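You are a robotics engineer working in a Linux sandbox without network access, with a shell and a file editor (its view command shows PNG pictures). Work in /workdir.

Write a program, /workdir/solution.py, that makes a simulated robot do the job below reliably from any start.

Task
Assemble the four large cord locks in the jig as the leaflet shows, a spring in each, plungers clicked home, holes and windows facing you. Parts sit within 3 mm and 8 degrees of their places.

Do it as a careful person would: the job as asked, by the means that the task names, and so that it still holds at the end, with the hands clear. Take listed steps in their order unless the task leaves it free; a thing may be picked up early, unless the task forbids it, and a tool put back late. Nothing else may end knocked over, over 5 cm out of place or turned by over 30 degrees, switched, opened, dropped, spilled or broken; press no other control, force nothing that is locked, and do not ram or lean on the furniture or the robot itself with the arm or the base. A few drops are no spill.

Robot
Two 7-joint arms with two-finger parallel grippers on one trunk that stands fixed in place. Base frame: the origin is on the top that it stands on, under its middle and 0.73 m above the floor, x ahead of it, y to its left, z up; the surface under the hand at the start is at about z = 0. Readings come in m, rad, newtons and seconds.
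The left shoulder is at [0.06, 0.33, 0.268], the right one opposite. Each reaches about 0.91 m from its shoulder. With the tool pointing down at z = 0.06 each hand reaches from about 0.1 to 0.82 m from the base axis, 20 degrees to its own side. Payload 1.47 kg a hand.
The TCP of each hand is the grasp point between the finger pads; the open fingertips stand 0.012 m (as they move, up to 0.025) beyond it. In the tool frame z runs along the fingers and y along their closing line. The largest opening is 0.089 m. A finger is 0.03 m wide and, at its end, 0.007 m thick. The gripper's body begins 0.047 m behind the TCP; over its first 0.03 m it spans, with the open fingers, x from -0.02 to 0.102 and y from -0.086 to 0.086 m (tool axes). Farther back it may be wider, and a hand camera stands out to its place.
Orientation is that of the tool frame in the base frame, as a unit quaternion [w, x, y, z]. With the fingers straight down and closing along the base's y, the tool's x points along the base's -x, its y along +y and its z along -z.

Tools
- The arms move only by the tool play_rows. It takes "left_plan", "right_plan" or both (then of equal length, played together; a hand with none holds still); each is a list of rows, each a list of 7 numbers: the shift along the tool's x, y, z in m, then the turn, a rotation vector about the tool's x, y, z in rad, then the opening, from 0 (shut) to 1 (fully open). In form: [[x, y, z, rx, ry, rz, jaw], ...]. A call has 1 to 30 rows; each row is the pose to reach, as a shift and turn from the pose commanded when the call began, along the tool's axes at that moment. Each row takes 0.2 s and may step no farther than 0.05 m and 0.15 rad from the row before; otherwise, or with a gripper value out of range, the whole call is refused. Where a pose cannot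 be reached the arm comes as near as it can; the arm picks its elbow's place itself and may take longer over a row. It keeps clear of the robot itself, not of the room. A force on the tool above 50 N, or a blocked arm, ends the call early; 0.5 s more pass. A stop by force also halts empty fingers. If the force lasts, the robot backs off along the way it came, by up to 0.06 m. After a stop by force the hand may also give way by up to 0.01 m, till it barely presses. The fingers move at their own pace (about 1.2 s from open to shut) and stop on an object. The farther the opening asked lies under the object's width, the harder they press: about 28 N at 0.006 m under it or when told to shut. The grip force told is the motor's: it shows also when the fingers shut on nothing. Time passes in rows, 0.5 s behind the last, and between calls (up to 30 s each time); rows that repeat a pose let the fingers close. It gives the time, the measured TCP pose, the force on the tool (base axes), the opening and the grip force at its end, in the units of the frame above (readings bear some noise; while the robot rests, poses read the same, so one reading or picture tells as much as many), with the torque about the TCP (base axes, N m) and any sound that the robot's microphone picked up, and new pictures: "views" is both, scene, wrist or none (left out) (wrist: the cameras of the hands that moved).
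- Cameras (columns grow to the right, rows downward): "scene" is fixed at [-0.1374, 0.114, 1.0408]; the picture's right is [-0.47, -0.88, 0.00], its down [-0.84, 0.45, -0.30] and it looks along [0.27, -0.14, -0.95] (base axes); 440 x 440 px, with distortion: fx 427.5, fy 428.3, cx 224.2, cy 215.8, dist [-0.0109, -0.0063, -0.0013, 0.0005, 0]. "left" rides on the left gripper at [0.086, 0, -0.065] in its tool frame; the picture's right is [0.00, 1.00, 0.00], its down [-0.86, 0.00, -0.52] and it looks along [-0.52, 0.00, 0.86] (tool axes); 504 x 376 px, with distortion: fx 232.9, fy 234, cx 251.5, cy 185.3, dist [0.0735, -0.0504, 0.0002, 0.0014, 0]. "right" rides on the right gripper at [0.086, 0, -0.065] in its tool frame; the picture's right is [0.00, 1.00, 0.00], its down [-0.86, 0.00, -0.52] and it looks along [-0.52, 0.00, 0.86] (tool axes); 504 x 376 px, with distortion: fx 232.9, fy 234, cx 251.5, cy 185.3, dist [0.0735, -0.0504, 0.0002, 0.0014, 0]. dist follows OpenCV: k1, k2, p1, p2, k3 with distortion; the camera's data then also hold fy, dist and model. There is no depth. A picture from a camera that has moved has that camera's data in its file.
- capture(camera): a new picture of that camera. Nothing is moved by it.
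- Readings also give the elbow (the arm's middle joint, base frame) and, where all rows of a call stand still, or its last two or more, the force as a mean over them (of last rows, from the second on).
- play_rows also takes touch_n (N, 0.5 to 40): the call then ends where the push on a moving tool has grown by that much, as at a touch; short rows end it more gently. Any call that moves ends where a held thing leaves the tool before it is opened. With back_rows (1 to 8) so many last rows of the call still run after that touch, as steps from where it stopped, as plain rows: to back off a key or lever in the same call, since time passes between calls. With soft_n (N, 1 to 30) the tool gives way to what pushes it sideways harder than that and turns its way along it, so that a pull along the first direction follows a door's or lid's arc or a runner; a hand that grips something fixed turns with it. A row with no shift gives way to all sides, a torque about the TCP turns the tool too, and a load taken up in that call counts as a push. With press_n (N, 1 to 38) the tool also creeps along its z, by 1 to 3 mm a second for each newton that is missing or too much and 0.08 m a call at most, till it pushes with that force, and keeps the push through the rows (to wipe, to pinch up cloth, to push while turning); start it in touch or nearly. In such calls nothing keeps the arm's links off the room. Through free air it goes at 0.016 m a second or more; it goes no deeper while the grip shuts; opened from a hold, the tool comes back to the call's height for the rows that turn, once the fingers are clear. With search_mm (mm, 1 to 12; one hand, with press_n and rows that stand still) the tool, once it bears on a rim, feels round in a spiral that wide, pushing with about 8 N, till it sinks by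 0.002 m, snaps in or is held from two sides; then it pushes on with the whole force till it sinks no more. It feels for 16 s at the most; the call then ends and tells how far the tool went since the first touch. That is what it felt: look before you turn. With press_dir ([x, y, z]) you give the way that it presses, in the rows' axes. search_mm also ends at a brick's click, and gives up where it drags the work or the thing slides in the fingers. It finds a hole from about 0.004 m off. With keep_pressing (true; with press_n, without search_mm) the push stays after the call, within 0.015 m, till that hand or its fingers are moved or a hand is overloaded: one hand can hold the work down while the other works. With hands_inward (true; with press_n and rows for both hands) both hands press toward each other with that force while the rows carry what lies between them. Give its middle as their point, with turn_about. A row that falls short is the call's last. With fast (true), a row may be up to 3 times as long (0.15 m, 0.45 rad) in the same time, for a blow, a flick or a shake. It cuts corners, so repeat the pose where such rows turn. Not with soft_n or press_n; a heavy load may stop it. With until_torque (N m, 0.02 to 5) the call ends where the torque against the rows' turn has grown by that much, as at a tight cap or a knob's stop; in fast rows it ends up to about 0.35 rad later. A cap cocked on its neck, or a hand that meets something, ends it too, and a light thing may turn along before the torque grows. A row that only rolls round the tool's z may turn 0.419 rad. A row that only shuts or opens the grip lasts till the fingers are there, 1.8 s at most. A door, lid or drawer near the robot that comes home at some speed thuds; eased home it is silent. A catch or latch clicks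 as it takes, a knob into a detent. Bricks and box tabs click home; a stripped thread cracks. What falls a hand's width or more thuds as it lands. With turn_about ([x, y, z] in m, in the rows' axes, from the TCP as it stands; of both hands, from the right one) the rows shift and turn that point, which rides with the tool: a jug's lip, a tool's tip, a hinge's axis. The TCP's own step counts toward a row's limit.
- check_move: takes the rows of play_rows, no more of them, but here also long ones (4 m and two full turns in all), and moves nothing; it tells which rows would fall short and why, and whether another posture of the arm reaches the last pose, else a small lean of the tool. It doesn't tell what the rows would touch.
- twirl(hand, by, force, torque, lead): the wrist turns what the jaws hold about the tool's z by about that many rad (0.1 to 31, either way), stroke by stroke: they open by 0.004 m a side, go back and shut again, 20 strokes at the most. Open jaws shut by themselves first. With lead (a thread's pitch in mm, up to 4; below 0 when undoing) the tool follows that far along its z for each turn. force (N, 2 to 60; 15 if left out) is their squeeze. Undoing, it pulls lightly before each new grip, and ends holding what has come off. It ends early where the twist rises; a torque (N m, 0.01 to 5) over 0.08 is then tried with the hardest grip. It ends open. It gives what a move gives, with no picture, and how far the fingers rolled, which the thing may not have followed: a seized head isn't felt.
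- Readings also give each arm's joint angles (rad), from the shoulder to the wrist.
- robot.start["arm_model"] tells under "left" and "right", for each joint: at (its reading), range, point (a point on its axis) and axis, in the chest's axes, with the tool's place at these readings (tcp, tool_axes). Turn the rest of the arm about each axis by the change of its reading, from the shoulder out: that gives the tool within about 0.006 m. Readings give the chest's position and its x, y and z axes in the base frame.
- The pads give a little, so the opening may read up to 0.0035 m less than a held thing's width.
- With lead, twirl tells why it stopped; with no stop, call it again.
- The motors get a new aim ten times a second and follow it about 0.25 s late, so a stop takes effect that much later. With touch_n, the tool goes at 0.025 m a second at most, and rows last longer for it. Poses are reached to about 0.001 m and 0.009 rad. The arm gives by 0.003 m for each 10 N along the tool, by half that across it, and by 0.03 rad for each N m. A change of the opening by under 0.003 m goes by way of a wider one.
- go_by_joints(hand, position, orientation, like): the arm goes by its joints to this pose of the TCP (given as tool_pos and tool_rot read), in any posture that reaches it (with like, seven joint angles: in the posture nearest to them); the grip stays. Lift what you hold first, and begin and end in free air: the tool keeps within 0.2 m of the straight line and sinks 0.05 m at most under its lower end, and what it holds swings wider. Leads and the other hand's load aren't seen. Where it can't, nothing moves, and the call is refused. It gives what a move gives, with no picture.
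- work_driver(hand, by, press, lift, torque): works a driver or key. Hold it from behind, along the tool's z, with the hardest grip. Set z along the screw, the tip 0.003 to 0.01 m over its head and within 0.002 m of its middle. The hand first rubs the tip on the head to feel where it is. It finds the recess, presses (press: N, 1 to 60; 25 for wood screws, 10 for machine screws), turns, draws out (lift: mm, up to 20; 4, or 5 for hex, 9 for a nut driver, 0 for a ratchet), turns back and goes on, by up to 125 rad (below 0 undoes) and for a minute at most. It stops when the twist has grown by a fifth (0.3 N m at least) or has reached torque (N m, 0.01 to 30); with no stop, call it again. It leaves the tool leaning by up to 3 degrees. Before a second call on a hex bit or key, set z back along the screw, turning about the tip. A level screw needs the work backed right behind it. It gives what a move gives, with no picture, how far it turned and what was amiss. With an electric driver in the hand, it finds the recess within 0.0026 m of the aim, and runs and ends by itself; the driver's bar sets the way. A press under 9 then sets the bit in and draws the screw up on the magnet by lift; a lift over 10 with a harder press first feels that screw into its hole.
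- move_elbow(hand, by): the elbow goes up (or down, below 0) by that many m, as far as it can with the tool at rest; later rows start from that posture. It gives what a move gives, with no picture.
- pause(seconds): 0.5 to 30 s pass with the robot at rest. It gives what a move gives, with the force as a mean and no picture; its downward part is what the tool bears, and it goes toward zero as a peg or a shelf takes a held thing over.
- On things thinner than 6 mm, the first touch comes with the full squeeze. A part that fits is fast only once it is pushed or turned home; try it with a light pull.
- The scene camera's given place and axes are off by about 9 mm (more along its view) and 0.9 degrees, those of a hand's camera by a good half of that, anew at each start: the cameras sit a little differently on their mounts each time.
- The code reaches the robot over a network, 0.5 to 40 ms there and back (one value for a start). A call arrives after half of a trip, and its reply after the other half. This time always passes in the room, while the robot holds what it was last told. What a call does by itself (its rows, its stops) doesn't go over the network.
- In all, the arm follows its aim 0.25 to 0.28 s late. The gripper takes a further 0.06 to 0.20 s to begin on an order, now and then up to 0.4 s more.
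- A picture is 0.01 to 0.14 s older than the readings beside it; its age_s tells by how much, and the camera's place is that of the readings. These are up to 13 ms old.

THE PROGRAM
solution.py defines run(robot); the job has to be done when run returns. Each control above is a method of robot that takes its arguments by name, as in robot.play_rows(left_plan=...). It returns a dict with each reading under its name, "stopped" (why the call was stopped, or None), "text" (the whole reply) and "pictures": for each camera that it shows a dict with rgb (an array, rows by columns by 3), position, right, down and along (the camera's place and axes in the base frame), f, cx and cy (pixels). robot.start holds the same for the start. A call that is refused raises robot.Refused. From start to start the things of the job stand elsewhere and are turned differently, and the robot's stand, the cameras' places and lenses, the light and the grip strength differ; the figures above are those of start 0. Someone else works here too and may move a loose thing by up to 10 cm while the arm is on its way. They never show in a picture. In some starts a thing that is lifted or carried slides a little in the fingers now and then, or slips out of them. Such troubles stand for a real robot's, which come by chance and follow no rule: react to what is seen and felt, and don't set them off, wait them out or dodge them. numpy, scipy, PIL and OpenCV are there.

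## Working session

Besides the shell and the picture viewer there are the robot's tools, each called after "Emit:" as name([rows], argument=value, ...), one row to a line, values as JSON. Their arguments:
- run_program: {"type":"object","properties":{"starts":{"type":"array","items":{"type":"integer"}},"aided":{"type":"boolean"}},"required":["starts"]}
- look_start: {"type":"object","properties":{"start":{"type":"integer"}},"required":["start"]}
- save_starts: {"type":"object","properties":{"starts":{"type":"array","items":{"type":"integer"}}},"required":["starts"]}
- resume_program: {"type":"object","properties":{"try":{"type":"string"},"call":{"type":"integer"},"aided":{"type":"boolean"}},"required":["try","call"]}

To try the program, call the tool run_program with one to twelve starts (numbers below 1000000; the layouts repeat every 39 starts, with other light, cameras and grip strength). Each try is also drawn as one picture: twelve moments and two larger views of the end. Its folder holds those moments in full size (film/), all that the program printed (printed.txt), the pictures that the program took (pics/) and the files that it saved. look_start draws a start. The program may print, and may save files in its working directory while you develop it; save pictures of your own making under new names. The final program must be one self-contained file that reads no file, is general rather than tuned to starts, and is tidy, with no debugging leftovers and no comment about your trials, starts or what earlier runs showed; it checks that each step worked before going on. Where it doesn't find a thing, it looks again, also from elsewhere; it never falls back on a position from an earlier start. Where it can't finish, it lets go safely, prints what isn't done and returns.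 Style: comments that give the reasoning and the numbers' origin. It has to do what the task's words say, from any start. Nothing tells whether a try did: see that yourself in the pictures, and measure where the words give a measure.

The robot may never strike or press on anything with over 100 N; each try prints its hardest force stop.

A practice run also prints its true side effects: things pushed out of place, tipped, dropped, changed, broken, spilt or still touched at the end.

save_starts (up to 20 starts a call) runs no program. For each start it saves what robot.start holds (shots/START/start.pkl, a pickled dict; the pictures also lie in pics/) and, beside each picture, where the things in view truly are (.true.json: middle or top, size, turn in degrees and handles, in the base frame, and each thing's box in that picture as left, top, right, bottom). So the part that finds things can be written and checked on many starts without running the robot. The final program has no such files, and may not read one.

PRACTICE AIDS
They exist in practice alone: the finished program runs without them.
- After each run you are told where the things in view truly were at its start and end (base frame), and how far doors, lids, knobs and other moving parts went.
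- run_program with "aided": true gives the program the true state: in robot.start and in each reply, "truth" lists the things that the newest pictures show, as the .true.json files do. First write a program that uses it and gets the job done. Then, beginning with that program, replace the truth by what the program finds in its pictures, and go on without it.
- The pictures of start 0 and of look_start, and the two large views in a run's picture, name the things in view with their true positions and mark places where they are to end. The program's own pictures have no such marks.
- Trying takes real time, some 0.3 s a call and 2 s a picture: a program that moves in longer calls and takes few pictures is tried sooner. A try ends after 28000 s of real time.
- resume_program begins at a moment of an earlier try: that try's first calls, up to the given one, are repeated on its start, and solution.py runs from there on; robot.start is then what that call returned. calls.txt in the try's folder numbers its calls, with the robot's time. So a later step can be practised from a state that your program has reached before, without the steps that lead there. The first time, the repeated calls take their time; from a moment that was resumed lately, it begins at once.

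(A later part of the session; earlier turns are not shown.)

```bash
cd /workdir; cat src/g_move.py; cat src/f_arm.py
```

```text
class Mover:
    """Gets either hand about the bench, with the other one out of its way."""

    def __init__(self, robot):
        self.robot = robot
        self.arms = [Arm(robot, side) for side in ARM_BASES]  # once the jig is found, the nearer one is first
        self.bench = None

    @property
    def main(self):
        return self.arms[0]

    def stands_well(self, arm, poses):
        """At which of these poses is the arm at ease, and clear of the stock, the wall and the rest of the robot?"""
        elbow, wrist, at_ease = arm.posture(poses)
        clear = self.bench.distance_from_back(np.linspace(elbow, wrist, 4)).min(0) > LINK_RADIUS
        # Where the hand leans, the robot swings the elbow out to that side.
        swung = elbow - 0.3 * at_height(tool_axes(poses)[..., 2], 0)
        clear &= self.bench.to_jig(swung)[:, 0] < self.bench.WALL - 0.12
        # check_move refuses to bring the forearm closer than this to the pole or to the other arm.
        forearm = np.linspace(arm.base, wrist, 12)
        clear &= level_distance(forearm, np.zeros(3)).min(0) > 0.11
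        return at_ease & clear & (level_distance(forearm, arm.base * [1, -1, 1]).min(0) > 0.15)

    def room(self, arm, poses, opening, ignoring=None):
        """The hand's clearance at each pose; below zero where the arm cannot stand well."""
        room, possible = np.full(len(poses), -1.0), self.stands_well(arm, poses)
        if possible.any():
            room[possible] = self.bench.clearance(poses[possible], opening, ignoring)
        return room

    def route(self, arm, goal, opening):
        """A path to `goal` that is clear of obstacles, or None: up, across (by way of a detour), down."""
        start, end = raised(np.array([arm.pose, goal]), opening, arm.clear_height)
        if arm.effort(goal[None])[0] < 1:
            start, end = arm.pose, goal
        margin = min(8 * MM, self.bench.clearance(np.array([start, end]), opening).min() - 1 * MM)

        azimuths = bearing(np.array([start, end])[:, :3] - arm.base)
        options = grid([0.25, 0.32, 0.39, 0.46], np.linspace(azimuths.min() - 0.4, azimuths.max() + 0.4, 7),
                       [max(start[2], end[2]), HIGH], np.linspace(start[3], end[3], 3), [0.0])
        vias = np.c_[(arm.base + options[:, :1] * heading(options[:, 1]))[:, :2], options[:, 2:]]
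        vias = vias[np.abs(vias[:, 3] - options[:, 1] - np.pi) < np.pi - 20 * DEG]
        detour = np.linalg.norm(vias[:, :3] - start[:3], axis=1) + np.linalg.norm(vias[:, :3] - end[:3], axis=1)
        for stops in itertools.chain([[start, end]], ([start, via, end] for via in vias[np.argsort(detour)])):
            across = np.concatenate([arm.leg(a, b, swing=True) for a, b in zip(stops, stops[1:])] + [[end]])
            between = np.concatenate([across, (across[1:] + across[:-1]) / 2])
            awkward = ~self.stands_well(arm, across)
            if awkward[np.argmin(awkward):].sum() <= 1 and self.bench.clearance(between, opening).min() >= margin:
                return np.concatenate([arm.leg(arm.pose, start), across, arm.leg(end, goal)])
        return None

    def travel(self, arm, goals, opening=None, below=None, look=True):
        """Go to the first of the goals that is in reach (with its pose `below`); tell which, or None."""
        if not len(goals):
            return None
        for other in self.arms:
            if other is not arm:
                self.park(other)
        if abs(arm.joints[2]) > 100 * DEG and not arm.held:
            self.unwind(arm)
        return self.move(arm, goals, opening, below, look)

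    def move(self, arm, goals, opening=None, below=None, look=False):
        opening = arm.jaw if opening is None else opening
        refused = np.zeros((0, 5))
        arm.raise_elbow()
        for i, goal in enumerate(arm.unwrapped(goals)):
            if (np.abs(refused - goal) < [0.025, 0.025, 0.025, 25 * DEG, 5 * DEG]).all(1).any():
                continue
            path = self.route(arm, goal, max(opening, arm.opening))
            if path is not None:
                beyond = [] if below is None else [np.r_[below[i, :3], goal[3:]]]
                if arm.can_follow(np.array([*path, *beyond, goal])):
                    arm.jaw, arm.trim = opening, np.zeros(3)
                    if not arm.follow(np.array([*path, goal]), look):
                        raise Setback(f"the {arm.side} arm was stopped on its way")
                    arm.learn_trim()
                    return i
            refused = np.vstack([refused, goal])
            if len(refused) == 3 and arm.lift():  # the trouble may be the way out, not the goals
                return self.move(arm, goals, opening, below, look)
            if len(refused) >= 10:
                break
        return None

    def move_high(self, arm, azimuths, radii, heights):
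        options = grid(azimuths, radii, heights, np.arange(12) * 30 * DEG)
        places = arm.base + options[:, 1:2] * heading(options[:, 0]) + options[:, 2:3] * UP
        goals = np.c_[places, options[:, 3], np.zeros(len(options))]
        goals = goals[self.room(arm, goals, arm.opening) > 15 * MM]
        return self.move(arm, goals[np.argsort(arm.effort(goals) + 50 * (HIGH - goals[:, 2]))]) is not None

    def unwind(self, arm):
        """Joints 1 and 3 wind up as the elbow passes over the shoulder, till their limits force it down sideways."""
        if self.move_high(arm, np.arange(-60, 61, 15) * DEG, [0.425], [HIGH]):
            arm.raise_elbow()
            arm.unwind_shoulder()

    def park(self, arm):
        """High up and well to its own side, where it is out of the other arm's way."""
        outward = np.sign(arm.base[1])
        if outward * arm.place[1] < 0.5 or arm.place[2] < 0.24:
            self.move_high(arm, outward * np.array([60, 45, 75]) * DEG, [0.32, 0.4], [HIGH, 0.25])


# ---------------------------------------------------------------- moving an arm

class Setback(Exception):
    """A step did not work out; it may be tried again."""


class OutOfSight(Setback):
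    """No camera can be brought close to the part."""


class DeadEnd(Setback):
    """Trying again would not help."""


CLEAR_HEIGHT = 0.056  # 10 mm above a finished lock, the tallest thing in the work area
LOOK_HEIGHT = 0.031   # the fingertips pass over the jig and over any loose part
HIGH = 0.33           # the fingertips pass over the leaflet and the stock
HANG = 0.012          # no part stands out farther from the fingers
ROW_SHIFT, ROW_TURN = 0.045, 0.14  # just under the limits for one row
CARRY_SHIFT = 0.025                # slower with a part, so that one that slips out does not roll far
GENTLE_TOUCH = 3.5                 # N; the force reading's noise is about 0.7 N


class Arm:
    """One arm. Rows are relative to the pose last commanded, so that pose is kept here."""

    def __init__(self, robot, side):
        self.robot, self.side, self.base = robot, side, ARM_BASES[side]
        model = robot.start["arm_model"][side]
        self.roll_sense = -np.sign(np.dot(model["axis"][6], model["tool_axes"][2]))
        self.mount = None          # the camera's mounting error, once it has been measured
        self.bias = np.zeros(3)    # from the told TCP to the one that the camera's place implies
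        self.held = None           # the part in the fingers, in the tool frame
        self.grip_pitch = 0.0      # the hand's pitch when it took that part
        self.note(robot.start)
        self.jaw = min(self.opening, MAX_OPENING)
        self.take_measured_pose()

    def note(self, reply):
        self.reply = reply
        told = np.array(reply[f"{self.side}_tool_pos"])
        if self.side in reply["pictures"]:
            self.bias = View(reply["pictures"][self.side]).tool_place - told
        self.place = told + self.bias
        self.axes = Rotation.from_quat(np.roll(reply[f"{self.side}_tool_rot"], -1)).as_matrix()
        self.opening, self.joints = reply[f"{self.side}_opening"], np.array(reply[f"{self.side}_joint angles"])

    def take_measured_pose(self):
        """After a stop the robot commands the pose that it has come to."""
        self.pose = pose_of(self.place, self.axes)
        middle = bearing(self.place - self.base) + np.pi + self.roll_sense * self.joints[6]
        self.pose[3] = middle + wrap(self.pose[3] - middle)
        self.aim_axes, self.trim = self.axes, np.zeros(3)

    @property
    def grips(self):
        """Do the fingers press on something? They are never told to shut on each other."""
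        return self.reply[f"{self.side}_grip_force"] > 1.5

    @property
    def clear_height(self):
        return CLEAR_HEIGHT + (HANG if self.held else 0)

    def unwrapped(self, poses):
        """The wrist cannot turn the camera past the side of the arm's own base: count yaw from there."""
        azimuth = bearing(poses[..., :3] - self.base)
        poses = poses.copy()
        poses[..., 3] = azimuth + (poses[..., 3] - azimuth) % (2 * np.pi)
        return poses

    def posture(self, poses):
        """For the arm with its elbow straight up: the elbow, the wrist, and whether it is at ease there.

        The lengths are those of robot.start["arm_model"]. Close to a joint's limit, or with the wrist
        straight, the robot would swing its elbow far out and down; check_move has the last word on reach.
        """
        upper_arm, forearm, axes = 0.2977, 0.3512, tool_axes(poses)
        along, shoulder = axes[..., 2], self.base + 0.268 * UP
        offset = heading(bearing(poses[:, :3] - self.base))
        for _ in range(6):  # the tool's axis passes 76 mm beside the wrist, on the side to which the forearm points
            wrist = poses[:, :3] - 0.247 * along - 0.076 * unit(offset)
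            span, out = np.linalg.norm(wrist - shoulder, axis=1), heading(bearing(wrist - shoulder))
            slope = (np.arcsin((wrist - shoulder)[:, 2] / span)
                     - np.arccos(np.clip((span ** 2 + forearm ** 2 - upper_arm ** 2) / (2 * span * forearm), -1, 1)))
            to_wrist, roll_axis = (np.cos(s)[:, None] * out + np.sin(s)[:, None] * UP for s in (slope, slope - 12.8 * DEG))
            offset = roll_axis - dot(roll_axis, along)[:, None] * along
        at_ease = ((span > 0.145) & (span < 0.635) & (wrist[:, 2] > 0.08) & (out[:, 0] > -0.9)
                   & (angle_between(np.cross(UP, out), np.cross(roll_axis, along)) < 100 * DEG)  # joint 5
                   & (np.abs(angle_between(roll_axis, along) - 95 * DEG) < 75 * DEG)             # joint 6
                   & (angle_between(offset, axes[..., 0]) < 165 * DEG))                          # joint 7
        return wrist - forearm * to_wrist, wrist, at_ease

    def raise_elbow(self):
        """The elbow sinks sideways from move to move, unless it is put back now and then."""
        elbow, _, at_ease = self.posture(self.pose[None])
        if at_ease[0] and level_distance(elbow[0], self.reply[f"{self.side}_elbow"]) > 0.05:
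            self.note(self.robot.move_elbow(hand=self.side, by=0.3))

    def unwind_shoulder(self):
        """Turn joints 1 and 3 back against each other. With the elbow over the shoulder the hand stays put."""
        like = [wrap(self.joints[0] + self.joints[2]), 0, 0, *self.joints[3:]]
        with contextlib.suppress(self.robot.Refused):
            self.note(self.robot.go_by_joints(hand=self.side, position=self.reply[f"{self.side}_tool_pos"],
                                              orientation=self.reply[f"{self.side}_tool_rot"], like=like))
            self.take_measured_pose()

    def effort(self, poses):
        """Roughly the number of rows that it takes to get to these poses."""
        change = self.unwrapped(poses) - self.pose
        return np.maximum(np.linalg.norm(change[:, :3], axis=1) / ROW_SHIFT,
                          np.linalg.norm(change[:, 3:], axis=1) / ROW_TURN)

    # Paths are arrays of poses, one to a row.

    def leg(self, start, end, swing=False):
        """A straight leg, or one that swings round the base. It ends gently: a hard stop overshoots by 3 mm."""
        ends = np.array([start, end])
        length = np.linalg.norm(end[:3] - start[:3])
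        if swing:
            radius, azimuth = level_distance(ends, self.base), bearing(ends[:, :3] - self.base)
            ends[:, 0], ends[:, 1] = radius, azimuth
            length = np.linalg.norm((ends[1, :3] - ends[0, :3]) * [1, radius.max(), 1])
        rows = max(length / (CARRY_SHIFT if self.held else ROW_SHIFT), np.linalg.norm(end[3:] - start[3:]) / ROW_TURN)
        if rows < 1e-4:
            return np.zeros((0, 5))
        steps = np.r_[0.4, np.ones(int(np.ceil(max(rows - 1.4, 0)))), 0.55, 0.28, 0.12, 0.05]
        path = ends[0] + (np.cumsum(steps) / steps.sum())[:, None] * (ends[1] - ends[0])
        if swing:
            path[:, :2] = (self.base + path[:, :1] * heading(path[:, 1]))[:, :2]
        return path

    def plan(self, path):
        shifts = (path[:, :3] - self.pose[:3]) @ self.aim_axes
        turns = turn_vector(self.aim_axes.T @ tool_axes(path))
        for i in range(1, len(turns)):  # past half a turn, keep counting the same way round
            if np.linalg.norm(turns[i] - turns[i - 1]) > np.pi:
                turns[i] -= 2 * np.pi * unit(turns[i])
        return {f"{self.side}_plan": np.c_[shifts, turns, np.full(len(path), self.jaw / MAX_OPENING)].tolist()}

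    def can_follow(self, path):
        sparse = path[np.unique(np.linspace(0, len(path) - 1, 30).round().astype(int))]
        return "every row is in reach" in self.robot.check_move(**self.plan(sparse))

    def follow(self, path, look=False, **options):
        """Play the path, with a picture at its end if asked; False if it was stopped or fell short."""
        pieces = np.array_split(path, -(-len(path) // 30))
        for piece in pieces:
            views = "wrist" if look and piece is pieces[-1] else "none"
            self.note(self.robot.play_rows(**self.plan(piece), views=views, **options))
            self.pose, self.aim_axes = piece[-1].copy(), tool_axes(piece[-1])
            astray = (np.linalg.norm(self.place - self.pose[:3]) > 8 * MM
                      or np.linalg.norm(turn_vector(self.axes.T @ self.aim_axes)) > 3 * DEG)
            if self.reply["stopped"] or astray:
                self.take_measured_pose()
            if self.held and not self.grips:
                raise Setback(f"the {self.held} slipped out of the fingers")
            if self.reply["stopped"] or astray:
                return False
        return True

    def straight(self, goal, **options):
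        """A short straight move. With touch_n the robot goes slowly by itself, so it needs no easing."""
        goal = shifted(goal, self.trim)
        goal[3] = self.pose[3] + wrap(goal[3] - self.pose[3])
        if "touch_n" in options:
            rows = max(np.linalg.norm(goal[:3] - self.pose[:3]) / 0.005, np.linalg.norm(goal[3:] - self.pose[3:]) / ROW_TURN)
            return self.follow(np.linspace(self.pose, goal, int(rows) + 2)[1:], **options)
        return self.follow(np.array([*self.leg(self.pose, goal), goal]), **options)

    def feel_for(self, goal):
        """Go down to `goal` or to a touch; tell how far above the goal that ended.

        The force reading has spikes and a move may end short, so an early end counts only the second time.
        """
        for _ in range(2):
            untouched = self.straight(goal, touch_n=GENTLE_TOUCH)
            if self.place[2] < goal[2] + 1.5 * MM:
                break
            if untouched:
                self.learn_trim()
        return self.place[2] - goal[2]

    def learn_trim(self):
        """A move ends about 0.5 mm off at random; what goes beyond that stays, and can be aimed off."""
        error = self.pose[:3] - self.trim - self.place
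        self.trim = self.trim + error * np.maximum(0.3, 1 - 0.7 * MM / (np.abs(error) + 1e-9))

    def set_jaw(self, opening, look=False):
        self.jaw = min(opening, MAX_OPENING)
        self.follow(self.pose[None], look)

    def lift(self):
        """Get clear of all that stands on the bench; tell whether the hand rose."""
        before, goal = self.pose[2], raised(self.pose, self.jaw, self.clear_height)
        if goal[2] > before + 1 * MM:
            self.follow(np.array([*self.leg(self.pose, goal), goal]))
        return self.pose[2] > before + 1 * MM

    def view(self):
        """The picture that came with the last move, or else a new one."""
        if self.side not in self.reply["pictures"]:
            self.follow(self.pose[None], look=True)
        view = View(self.reply["pictures"][self.side], self.mount, self.opening)
        if self.mount is None:
            self.mount = calibrate([view])
        return view
```

```bash
cd /workdir; cat src/e_bench.py src/h_find.py
```

```text
# ---------------------------------------------------------------- the map of the bench

@dataclass(eq=False)
class Nest:
    number: int
    colour: str
    centre: np.ndarray
    parts: dict = field(default_factory=dict)    # what is in it, or may be, by kind
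    unchecked: set = field(default_factory=set)  # the kinds of these that no picture has yet shown in place

    def part_in_place(self, kind):
        centre = at_height(self.centre, FOOT_IN_JIG[kind] + kind.height / 2)
        return Part(kind, centre, belief=1.0, floor=FOOT_IN_JIG[kind], tone=1.0 if self.colour == "beige" else -1.0)

    def expect(self, kind):
        self.parts[kind] = self.part_in_place(kind)
        self.unchecked.add(kind)

    def has(self, kind):
        return kind in self.parts and kind not in self.unchecked


class Bench:
    """Where the jig, the parts and the obstacles are. Obstacles are kept as balls (x, y, z, r)."""

    # The leaflet stands 0.16 m or more behind the jig, leaning back by 1 in 2. Cartons and spools
    # begin 0.26 m behind the jig, and all of it is lower than 0.29 m. Then comes the wall.
    LEAFLET_FOOT, LEAFLET_HALF_WIDTH, LEAFLET_SLOPE = 0.16, 0.215, 0.5
    STOCK_FRONT, STOCK_HEIGHT, WALL = 0.26, 0.29, 0.39
    # The lock parts are set out in this area; a stray may be 0.1 m beyond it. To the right of it
    # lie the buckles of the next station.
    AREA_FRONT, AREA_RIGHT, AREA_LEFT, STRAY = -0.25, -0.365, 0.37, 0.1

    def __init__(self, centre, yaw):
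        self.parts = []
        self.leaflet_foot = self.LEAFLET_FOOT
        self.nests = [Nest(i + 1, colour, centre) for i, colour in enumerate(LOCK_COLOURS)]
        self.place_jig(centre, yaw)

    def place_jig(self, centre, yaw):
        self.centre, self.yaw, self.axes = centre, yaw, turn(yaw * UP)
        for i, nest in enumerate(self.nests):
            nest.centre = self.from_jig([0, (1.5 - i) * NEST_PITCH, 0])

    def from_jig(self, points):
        return self.centre + np.asarray(points) @ self.axes.T

    def to_jig(self, points):
        return (points - self.centre) @ self.axes

    def add(self, part):
        """Enter a part in place of whatever was thought to be there."""
        self.forget(part)
        self.parts.append(part)
        ahead, left, _ = self.to_jig(part.centre)
        if abs(left) < self.LEAFLET_HALF_WIDTH and part.belief >= CERTAIN:  # a part that is in sight is not under the leaflet
            self.leaflet_foot = max(self.leaflet_foot, min(ahead + 0.025, 0.2))

    def forget(self, part):
        self.parts = [other for other in self.parts if not other.overlaps(part)]

    def take_out(self, part):
        """A hand has taken the part, from the bench or from a nest."""
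        self.forget(part)
        for nest in self.nests:
            if part.kind in nest.parts and part.overlaps(nest.parts[part.kind]):
                del nest.parts[part.kind]

    def fixed_balls(self, ground):
        """The top at the height `ground` is left out: grasps keep off it as they keep off the bench."""
        def slab(size, ahead=0.0, left=0.0):
            x, y = (np.linspace(-s / 2, s / 2, int(s / 0.004) + 2) for s in size[:2])
            return grid(x + ahead, y + left, [size[2]], [0.0])

        tab_middle = (JIG_SIZE[1] + TAB_SIZE[1]) / 2
        leaflet = grid([0.0], np.linspace(-1, 1, 22) * (self.LEAFLET_HALF_WIDTH - 0.01),
                       np.arange(0.04, 0.275, 0.02), [0.01])
        leaflet[:, 0] = self.leaflet_foot + 0.011 + self.LEAFLET_SLOPE * leaflet[:, 2]
        balls = np.concatenate([slab(JIG_SIZE), slab(TAB_SIZE, left=tab_middle), slab(TAB_SIZE, left=-tab_middle),
                                slab(BLOCK_SIZE, ahead=BLOCK_BEHIND_JIG), leaflet])
        balls = np.c_[self.from_jig(balls[:, :3]), balls[:, 3]][balls[:, 2] != ground]
        heights = np.arange(0.0, 0.3, 0.02)
        columns = [grid(base[:1], base[1:2], heights, [0.052]) for base in ARM_BASES.values()]
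        flanges = [np.c_[base + 0.056 * heading(np.arange(40) * 9 * DEG) + 0.004 * UP, np.full(40, 0.008)]
                   for base in ARM_BASES.values()]
        pole = [grid([0.0], [0.0], heights, [0.025]), [[0, 0, 0, POLE_FOOT_RADIUS]],
                grid([0.03, 0.045, 0.06], [-0.014, 0, 0.014], [0.1], [0.016])]  # with its plate
        return np.concatenate([balls, *columns, *flanges, *pole])

    def distance_from_back(self, points):
        """From the stock and the wall."""
        ahead, _, height = np.moveaxis(self.to_jig(points), -1, 0)
        return np.minimum(np.maximum(self.STOCK_FRONT - ahead, height - self.STOCK_HEIGHT), self.WALL - ahead)

    def clearance(self, poses, opening, ignoring=None):
        """The hand's distance from the nearest obstacle at each pose, counted up to 20 mm."""
        parts = self.parts + [part for nest in self.nests for part in nest.parts.values()]
        balls = np.concatenate([self.fixed_balls(ignoring.ground if ignoring else 0.0)]
                               + [part.balls() for part in parts
                                  if part.belief > 0 and not (ignoring and part.overlaps(ignoring))])
        corners, axes, limit = hand_corners(poses, opening), tool_axes(poses), 0.02
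        gap = np.minimum(self.distance_from_back(corners).min(1), np.where(corners[..., 2].min(1) > 0, limit, -limit))
        for (low, high), box in zip(hand_boxes(opening), np.split(corners, corners.shape[1] // 8, axis=1)):
            reach = limit + balls[:, 3:]
            near = balls[((balls[:, :3] > box.min((0, 1)) - reach) & (balls[:, :3] < box.max((0, 1)) + reach)).all(1)]
            if len(near):
                inside = (near[:, :3] - poses[:, None, :3]) @ axes
                outside = np.linalg.norm(inside - np.clip(inside, low, high), axis=-1)
                gap = np.minimum(gap, (outside - near[:, 3]).min(1))
        return gap

    def lock_boxes(self):
        """What stands in the nests, as (low, high) boxes in the jig's frame."""
        square = np.array([[-1, -1, 0], [1, 1, 0]]) * SHELL.radius
        return [self.to_jig(nest.centre) + square + np.outer([0, 1], UP) * max(FOOT_IN_JIG[kind] + kind.height for kind in nest.parts)
                for nest in self.nests if nest.parts]

    def hides(self, camera, points):
        """Is the jig, a lock in it, the block or the robot in the line of sight?"""
        box = np.array([[-0.5, -0.5, 0], [0.5, 0.5, 1]])
        jig = np.array([box * JIG_SIZE, box * BLOCK_SIZE + [BLOCK_BEHIND_JIG, 0, 0], *self.lock_boxes()])
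        robot = [[base - [0.05, 0.05, 0], base + [0.05, 0.05, 0.3]] for base in ARM_BASES.values()]
        robot += [[[-0.04, -0.04, 0], [0.04, 0.04, 0.1]], [[-0.1, -0.03, 0.09], [0.075, 0.03, 0.11]]]
        return (crosses_boxes(self.to_jig(camera), self.to_jig(points), jig)
                | crosses_boxes(camera, points, np.array(robot)))

    def beyond_area(self, points):
        """How far outside the area of the lock parts; below zero inside."""
        ahead, left, _ = np.moveaxis(self.to_jig(points), -1, 0)
        return np.max([self.AREA_FRONT - ahead, self.AREA_RIGHT - left, left - self.AREA_LEFT], axis=0)

    def is_open_bench(self, points, margin=0.0):
        """Could a loose part be here, this far from the jig, the block, the leaflet and the robot?"""
        ahead, left, _ = np.moveaxis(np.abs(self.to_jig(points)), -1, 0)
        behind = self.to_jig(points)[..., 0]
        taken = (ahead < JIG_SIZE[0] / 2 + margin) & (left < JIG_SIZE[1] / 2 + margin)
        taken |= (ahead < TAB_SIZE[0] / 2 + margin) & (left < JIG_SIZE[1] / 2 + TAB_SIZE[1] + margin)
        taken |= (np.abs(behind - BLOCK_BEHIND_JIG) < BLOCK_SIZE[0] / 2 + margin) & (left < BLOCK_SIZE[1] / 2 + margin)
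        taken |= behind > np.where(left < self.LEAFLET_HALF_WIDTH, 0.19, self.STOCK_FRONT) - margin
        taken |= level_distance(points, np.zeros(3)) < POLE_FOOT_RADIUS + margin
        for base in ARM_BASES.values():
            taken |= level_distance(points, base) < ARM_FOOT_RADIUS + margin
        return ~taken & (self.beyond_area(points) < self.STRAY)

    def has_floor(self, points, floor, margin=0.0):
        """Could a loose part rest here at this height: on the bench, on the block, on the jig or in a nest?"""
        if floor == 0:
            return self.is_open_bench(points, margin)
        local = self.to_jig(points)
        from_nests = np.min([level_distance(points, nest.centre) for nest in self.nests], axis=0)
        if floor == NEST_FLOOR:
            return from_nests < 6 * MM
        if floor == BLOCK_TOP:
            return (np.abs(local - [BLOCK_BEHIND_JIG, 0, 0])[..., :2] < BLOCK_SIZE[:2] / 2).all(-1)
        return (np.abs(local)[..., :2] < JIG_SIZE[:2] / 2).all(-1) & (from_nests > NEST_RADIUS)


# ---------------------------------------------------------------- searching the bench

class Finder(Mover):
    """Keeps the map of the bench up to date, and looks for what it lacks."""

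    ROUND_HEIGHTS = (0.14, 0.11, 0.09)  # each round of searching looks from lower down, and from other places

    def __init__(self, robot):
        super().__init__(robot)
        self.cells = self.floors = self.unseen = None
        self.outlooks, self.search_round, self.ruled_out = {}, 0, []

    def scene(self, arm, floor=0.0):
        return Scene(arm.view(), self.bench, floor)

    def spot_jig(self):
        """The jig's rough centre and yaw. If the first pictures do not show it, the hands make way and look about."""
        pictures = self.robot.start["pictures"]
        for azimuth in np.array([70, 20, -25, 70]) * DEG:
            for picture in (pictures[camera] for camera in ("scene", *ARM_BASES) if camera in pictures):
                if found := find_jig(View(picture)):
                    return found
            pictures = {}
            for arm in self.arms:
                way = np.sign(arm.base[1]) * azimuth
                goal = np.r_[arm.base + 0.4 * heading(way) + HIGH * UP, way + np.pi, 0]
                arm.follow(np.array([*arm.leg(arm.pose, goal, swing=True), goal]), look=True)
                pictures.update(arm.reply["pictures"])
            pictures.update(self.robot.capture(camera="scene")["pictures"])
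        raise DeadEnd("the jig is not to be seen")

    def locate_jig(self):
        """Measure the jig, and the main hand's camera with it, in pictures from all round."""
        self.bench = bench = self.bench or Bench(*self.spot_jig())
        self.arms.sort(key=lambda arm: level_distance(arm.base, bench.centre))
        arm, views = self.main, []
        for yaw, opening in ((90, MAX_OPENING), (0, 0.045), (180, 0.02), (270, MAX_OPENING)):
            yaws = bench.yaw + (yaw + np.array([0, 20, -20, 40, -40])) * DEG
            goals = poses_holding(bench.centre, np.array([0.02, 0, 0.11]), yaws, 0.0)
            if self.travel(arm, goals[self.room(arm, goals, opening) > 10 * MM], opening) is not None:
                views.append(arm.view())
        if len(views) < 2:
            raise Setback("the jig cannot be looked at from close by")
        arm.mount, centre, yaw = fit_jig(views, calibrate(views), bench.centre, bench.yaw)
        bench.place_jig(centre, yaw)
        fits = [view.support(*view.trace(bench.from_jig(jig_outline())), 1.4).mean() for view in views]
        if np.mean(fits) < 0.4:  # about 0.63 if all is right, and 0.3 if it is out by one nest
            raise Setback("the close pictures do not show the jig as expected")
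        self.lay_out_search(0)
        for view in views:
            self.update_map(Scene(view, bench))

    def lay_out_search(self, search_round):
        """Cells of bench to look at, and for each arm the poses that would show them."""
        bench, half = self.bench, JIG_SIZE[:2] / 2 + 2 * MM
        cells = bench.from_jig(np.concatenate([
            grid(np.arange(-0.34, 0.26, 0.02), np.arange(-0.46, 0.47, 0.02), [0.005]),
            grid([-half[0], half[0]], np.linspace(-half[1], half[1], 12), [0.002])]))  # the foot of the jig's walls
        cells = cells[bench.is_open_bench(cells)]
        tops = bench.from_jig(np.concatenate([grid([-0.02, 0.02], np.linspace(-0.1, 0.1, 9), [JIG_TOP]),
                                              grid([BLOCK_BEHIND_JIG], np.linspace(-0.06, 0.06, 5), [BLOCK_TOP])]))
        self.cells = np.concatenate([cells, tops + 0.005 * UP])
        self.floors = np.r_[np.zeros(len(cells)), tops[:, 2]]
        # Only a stray is beyond the area, or on top of something.
        self.unseen = np.where((bench.beyond_area(self.cells) < 0) & (self.floors == 0), 1.0, 0.5 * (search_round > 0))
        self.search_round, self.ruled_out = search_round, []
        phase = 0.37 * search_round
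        # Radius, camera's direction and pitch. To see the foot of its own base, an arm has to lean its hand.
        stances = np.concatenate([grid(np.arange(0.17, 0.7, 0.075), (np.arange(8) + phase) * 45 * DEG, [0.0]),
                                  grid([0.17, 0.21, 0.245], np.array([135, 180, 225]) * DEG, [30 * DEG])])
        options = np.concatenate([grid([radius], np.arange(-2.2 + phase * 0.07 / radius, 2.2, 0.07 / radius), [facing], [pitch])
                                  for radius, facing, pitch in stances])
        radius, azimuth, facing, pitch = options.T
        for arm in self.arms:
            places = arm.base + radius[:, None] * heading(azimuth) + self.ROUND_HEIGHTS[search_round % 3] * UP
            poses = np.c_[places, azimuth + facing, pitch][bench.beyond_area(places) < 0.05]
            poses = poses[self.room(arm, poses, MAX_OPENING) > 15 * MM]
            self.outlooks[arm] = poses, np.array([self.cells_shown(pose) for pose in poses]).reshape(-1, len(self.cells))

    def cells_shown(self, pose):
        """The cells that the camera shows well: beside and before the open fingers, near, and not too flatly."""
        camera = camera_places(pose[None])[0]
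        sight = self.cells - camera
        back, left, depth = (sight @ tool_axes(pose)).T
        shown = (back < 0.05 * depth) & (back > -0.75 * depth) & (np.abs(left) < 0.8 * depth)
        shown &= (np.linalg.norm(sight, axis=1) < Scene.RANGE - 0.01) & (unit(sight)[:, 2] < -0.55)
        shown[shown] = ~self.bench.hides(camera, self.cells[shown])
        return shown

    def look_somewhere_new(self, arm):
        poses, shown = self.outlooks[arm]
        gain = shown @ self.unseen
        order = np.argsort(-gain / (1 + arm.effort(poses) / 60))
        order = order[gain[order] > 1.9]
        chosen = self.travel(arm, poses[order], MAX_OPENING)
        if chosen is None:
            self.outlooks[arm] = np.delete(poses, order[:10], 0), np.delete(shown, order[:10], 0)
            return len(order) > 10
        shown = shown[order[chosen]]
        for floor in {0.0, *self.floors[shown & (self.unseen > 0)]}:
            self.update_map(self.scene(arm, floor))
        self.unseen[shown] = 0
        return True

    def update_map(self, scene):
        """A part that is seen again gains belief; one that should be in sight and is not loses it."""
        sighted = [part for part in scene.parts() if not any(part.overlaps(other) for other in self.ruled_out)]
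        for known in self.bench.parts:
            if known.floor == scene.floor and scene.shows(known) and not any(scene.covers(known, part.centre) for part in sighted):
                known.belief = min(known.belief, 6) - 4
        self.bench.parts = [known for known in self.bench.parts if known.belief > -5]
        for part in sighted:
            same = [known for known in self.bench.parts if known.overlaps(part)]
            best = max([part, *same], key=lambda one: one.belief)
            best.belief += 1.5 * any(known.kind is part.kind for known in same)
            self.bench.add(best)

    def lost_near(self, point, dropped=False):
        """The bench round this point is now the first place to look; things get moved by up to 0.1 m."""
        distance = level_distance(self.cells, point)
        urgency = np.where(distance < 0.13, 10.0, np.where(distance < 0.25, 1.0, 0.0))
        self.unseen = np.maximum(self.unseen, urgency * ((self.floors == 0) | dropped & (distance < 0.1)))

    def find(self, kind, colour):
        """The study of such a part. The likelier and cheaper ways of finding one are tried first."""
        tried, last_round = [], self.search_round + 2
        while True:
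            untried = [part for part in self.bench.parts if not any(part.overlaps(other) for other in tried)]
            likely = [part for part in untried if (part.kind, part.colour) == (kind, colour) and part.belief > 0]
            doubtful = sorted((part for part in untried if part.belief < CERTAIN), key=lambda part: -part.belief)
            alike = [part for part in doubtful if part.kind is kind]
            if likely:
                part = min(likely, key=lambda part: level_distance(part.centre, self.bench.centre) + (part.belief < 2))
            elif self.look_somewhere_new(self.main):
                continue
            elif alike:
                part = alike[0]
            elif self.look_somewhere_new(self.arms[1]):
                continue
            elif doubtful:
                part = doubtful[0]
            elif self.search_round < last_round:
                self.lay_out_search(self.search_round + 1)
                tried = []
                for part in self.bench.parts:
                    part.belief = min(part.belief, 6)
                continue
            else:
                raise DeadEnd(f"no {colour} {kind.name} is to be seen")
            tried.append(part)
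            with contextlib.suppress(OutOfSight):
                study = self.study(part, (kind, colour))
                if study and (study.part.kind, study.part.colour) == (kind, colour):
                    return study

    def study(self, part, sought=None):
        """Look at a part from as many sides as it takes, or till it is not the one sought. None if there is none."""
        study = Study(part)
        while len(study.looks) < 6 and len(study.wanted()):
            arm = self.go_close(study)
            if arm is None and not study.looks:
                raise OutOfSight(f"the {part} cannot be looked at")
            if arm is None:
                break
            scene = self.scene(arm, part.floor)
            if not study.looks and part.floor == 0:
                self.update_map(scene)
            self.bench.forget(study.part)
            found = study.add(scene)
            if part.belief > 3 and not (found and study.part.overlaps(part)):
                self.lost_near(part.centre)
            if not found:
                return None if study.looks else self.ruled_out.append(part)
            self.bench.add(study.part)
            if sought and study.sure_of_colour and (study.part.kind, study.part.colour) != sought:
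                break
        return study if study.part.belief >= CERTAIN else None

    # Elevation (degrees), distance (mm) and pitch (degrees) of a close look. The low ones show a
    # hole best; the others fit in tight places.
    STANCES = np.array([[30, 85, 38], [36, 115, 25], [62, 115, 0], [50, 135, 0], [32, 140, 25], [45, 160, 30],
                        [38, 175, 0], [40, 200, 25]])

    def close_poses(self, part, stances, yaws):
        (elevation, distance, pitch) = (stances * [DEG, MM, DEG]).T
        cameras = part.centre + distance[:, None] * (np.sin(elevation)[:, None] * UP - np.cos(elevation)[:, None] * heading(yaws))
        return raised(poses_holding(cameras, MOUNT_PLACE, yaws, pitch), 2 * part.kind.radius + 0.03, part.floor + LOOK_HEIGHT)

    def go_close(self, study):
        """Bring a camera close to the part, as nearly as can be along a wanted direction; tell whose, or None."""
        part, wanted = study.part, study.wanted()
        opening = 2 * part.kind.radius + 0.03
        options = grid(np.arange(len(self.STANCES)), wanted[0] + np.arange(36) * 10 * DEG)
        stances, yaws = self.STANCES[options[:, 0].astype(int)], options[:, 1]
        poses = self.close_poses(part, stances, yaws)
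        aside = np.abs(wrap(yaws[:, None] - wanted)).min(1)
        fresh = (np.abs(wrap(yaws[:, None] - study.directions)) > 25 * DEG).all(1)
        rim = at_height(part.centre, part.ground + 1 * MM) + (part.kind.radius + 2 * MM) * heading(np.arange(8) * 45 * DEG)
        hidden = self.bench.hides(camera_places(poses)[:, None], rim[self.bench.has_floor(rim, part.ground)]).any(1)
        cost = 0.4 * stances[:, 1] + aside / DEG + 30 * self.crowded(poses, part) + 30 * hidden
        for arm in self.arms:
            good = fresh & (self.room(arm, poses, opening) > 6 * MM) & self.in_sight(poses, opening, part)
            if self.travel(arm, poses[good][np.argsort((cost + arm.effort(poses))[good])], opening) is not None:
                return arm
            if study.looks:
                break
        return None

    def in_sight(self, poses, opening, part):
        foot = at_height(part.centre, part.ground + 3 * MM)
        return would_see(poses, opening, part.centre) & ~self.bench.hides(camera_places(poses), foot)

    def crowded(self, poses, part):
        """From which of these poses would another part be in line with this one?"""
        sights, crowded = unit(part.centre - camera_places(poses)), np.zeros(len(poses), bool)
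        for other in self.bench.parts:
            if other.belief > 0 and not other.overlaps(part):
                apart = np.linalg.norm(np.cross(other.centre - part.centre, sights), axis=1)
                crowded |= apart < (other.kind.height + part.kind.height) / 2 + 5 * MM
        return crowded
```

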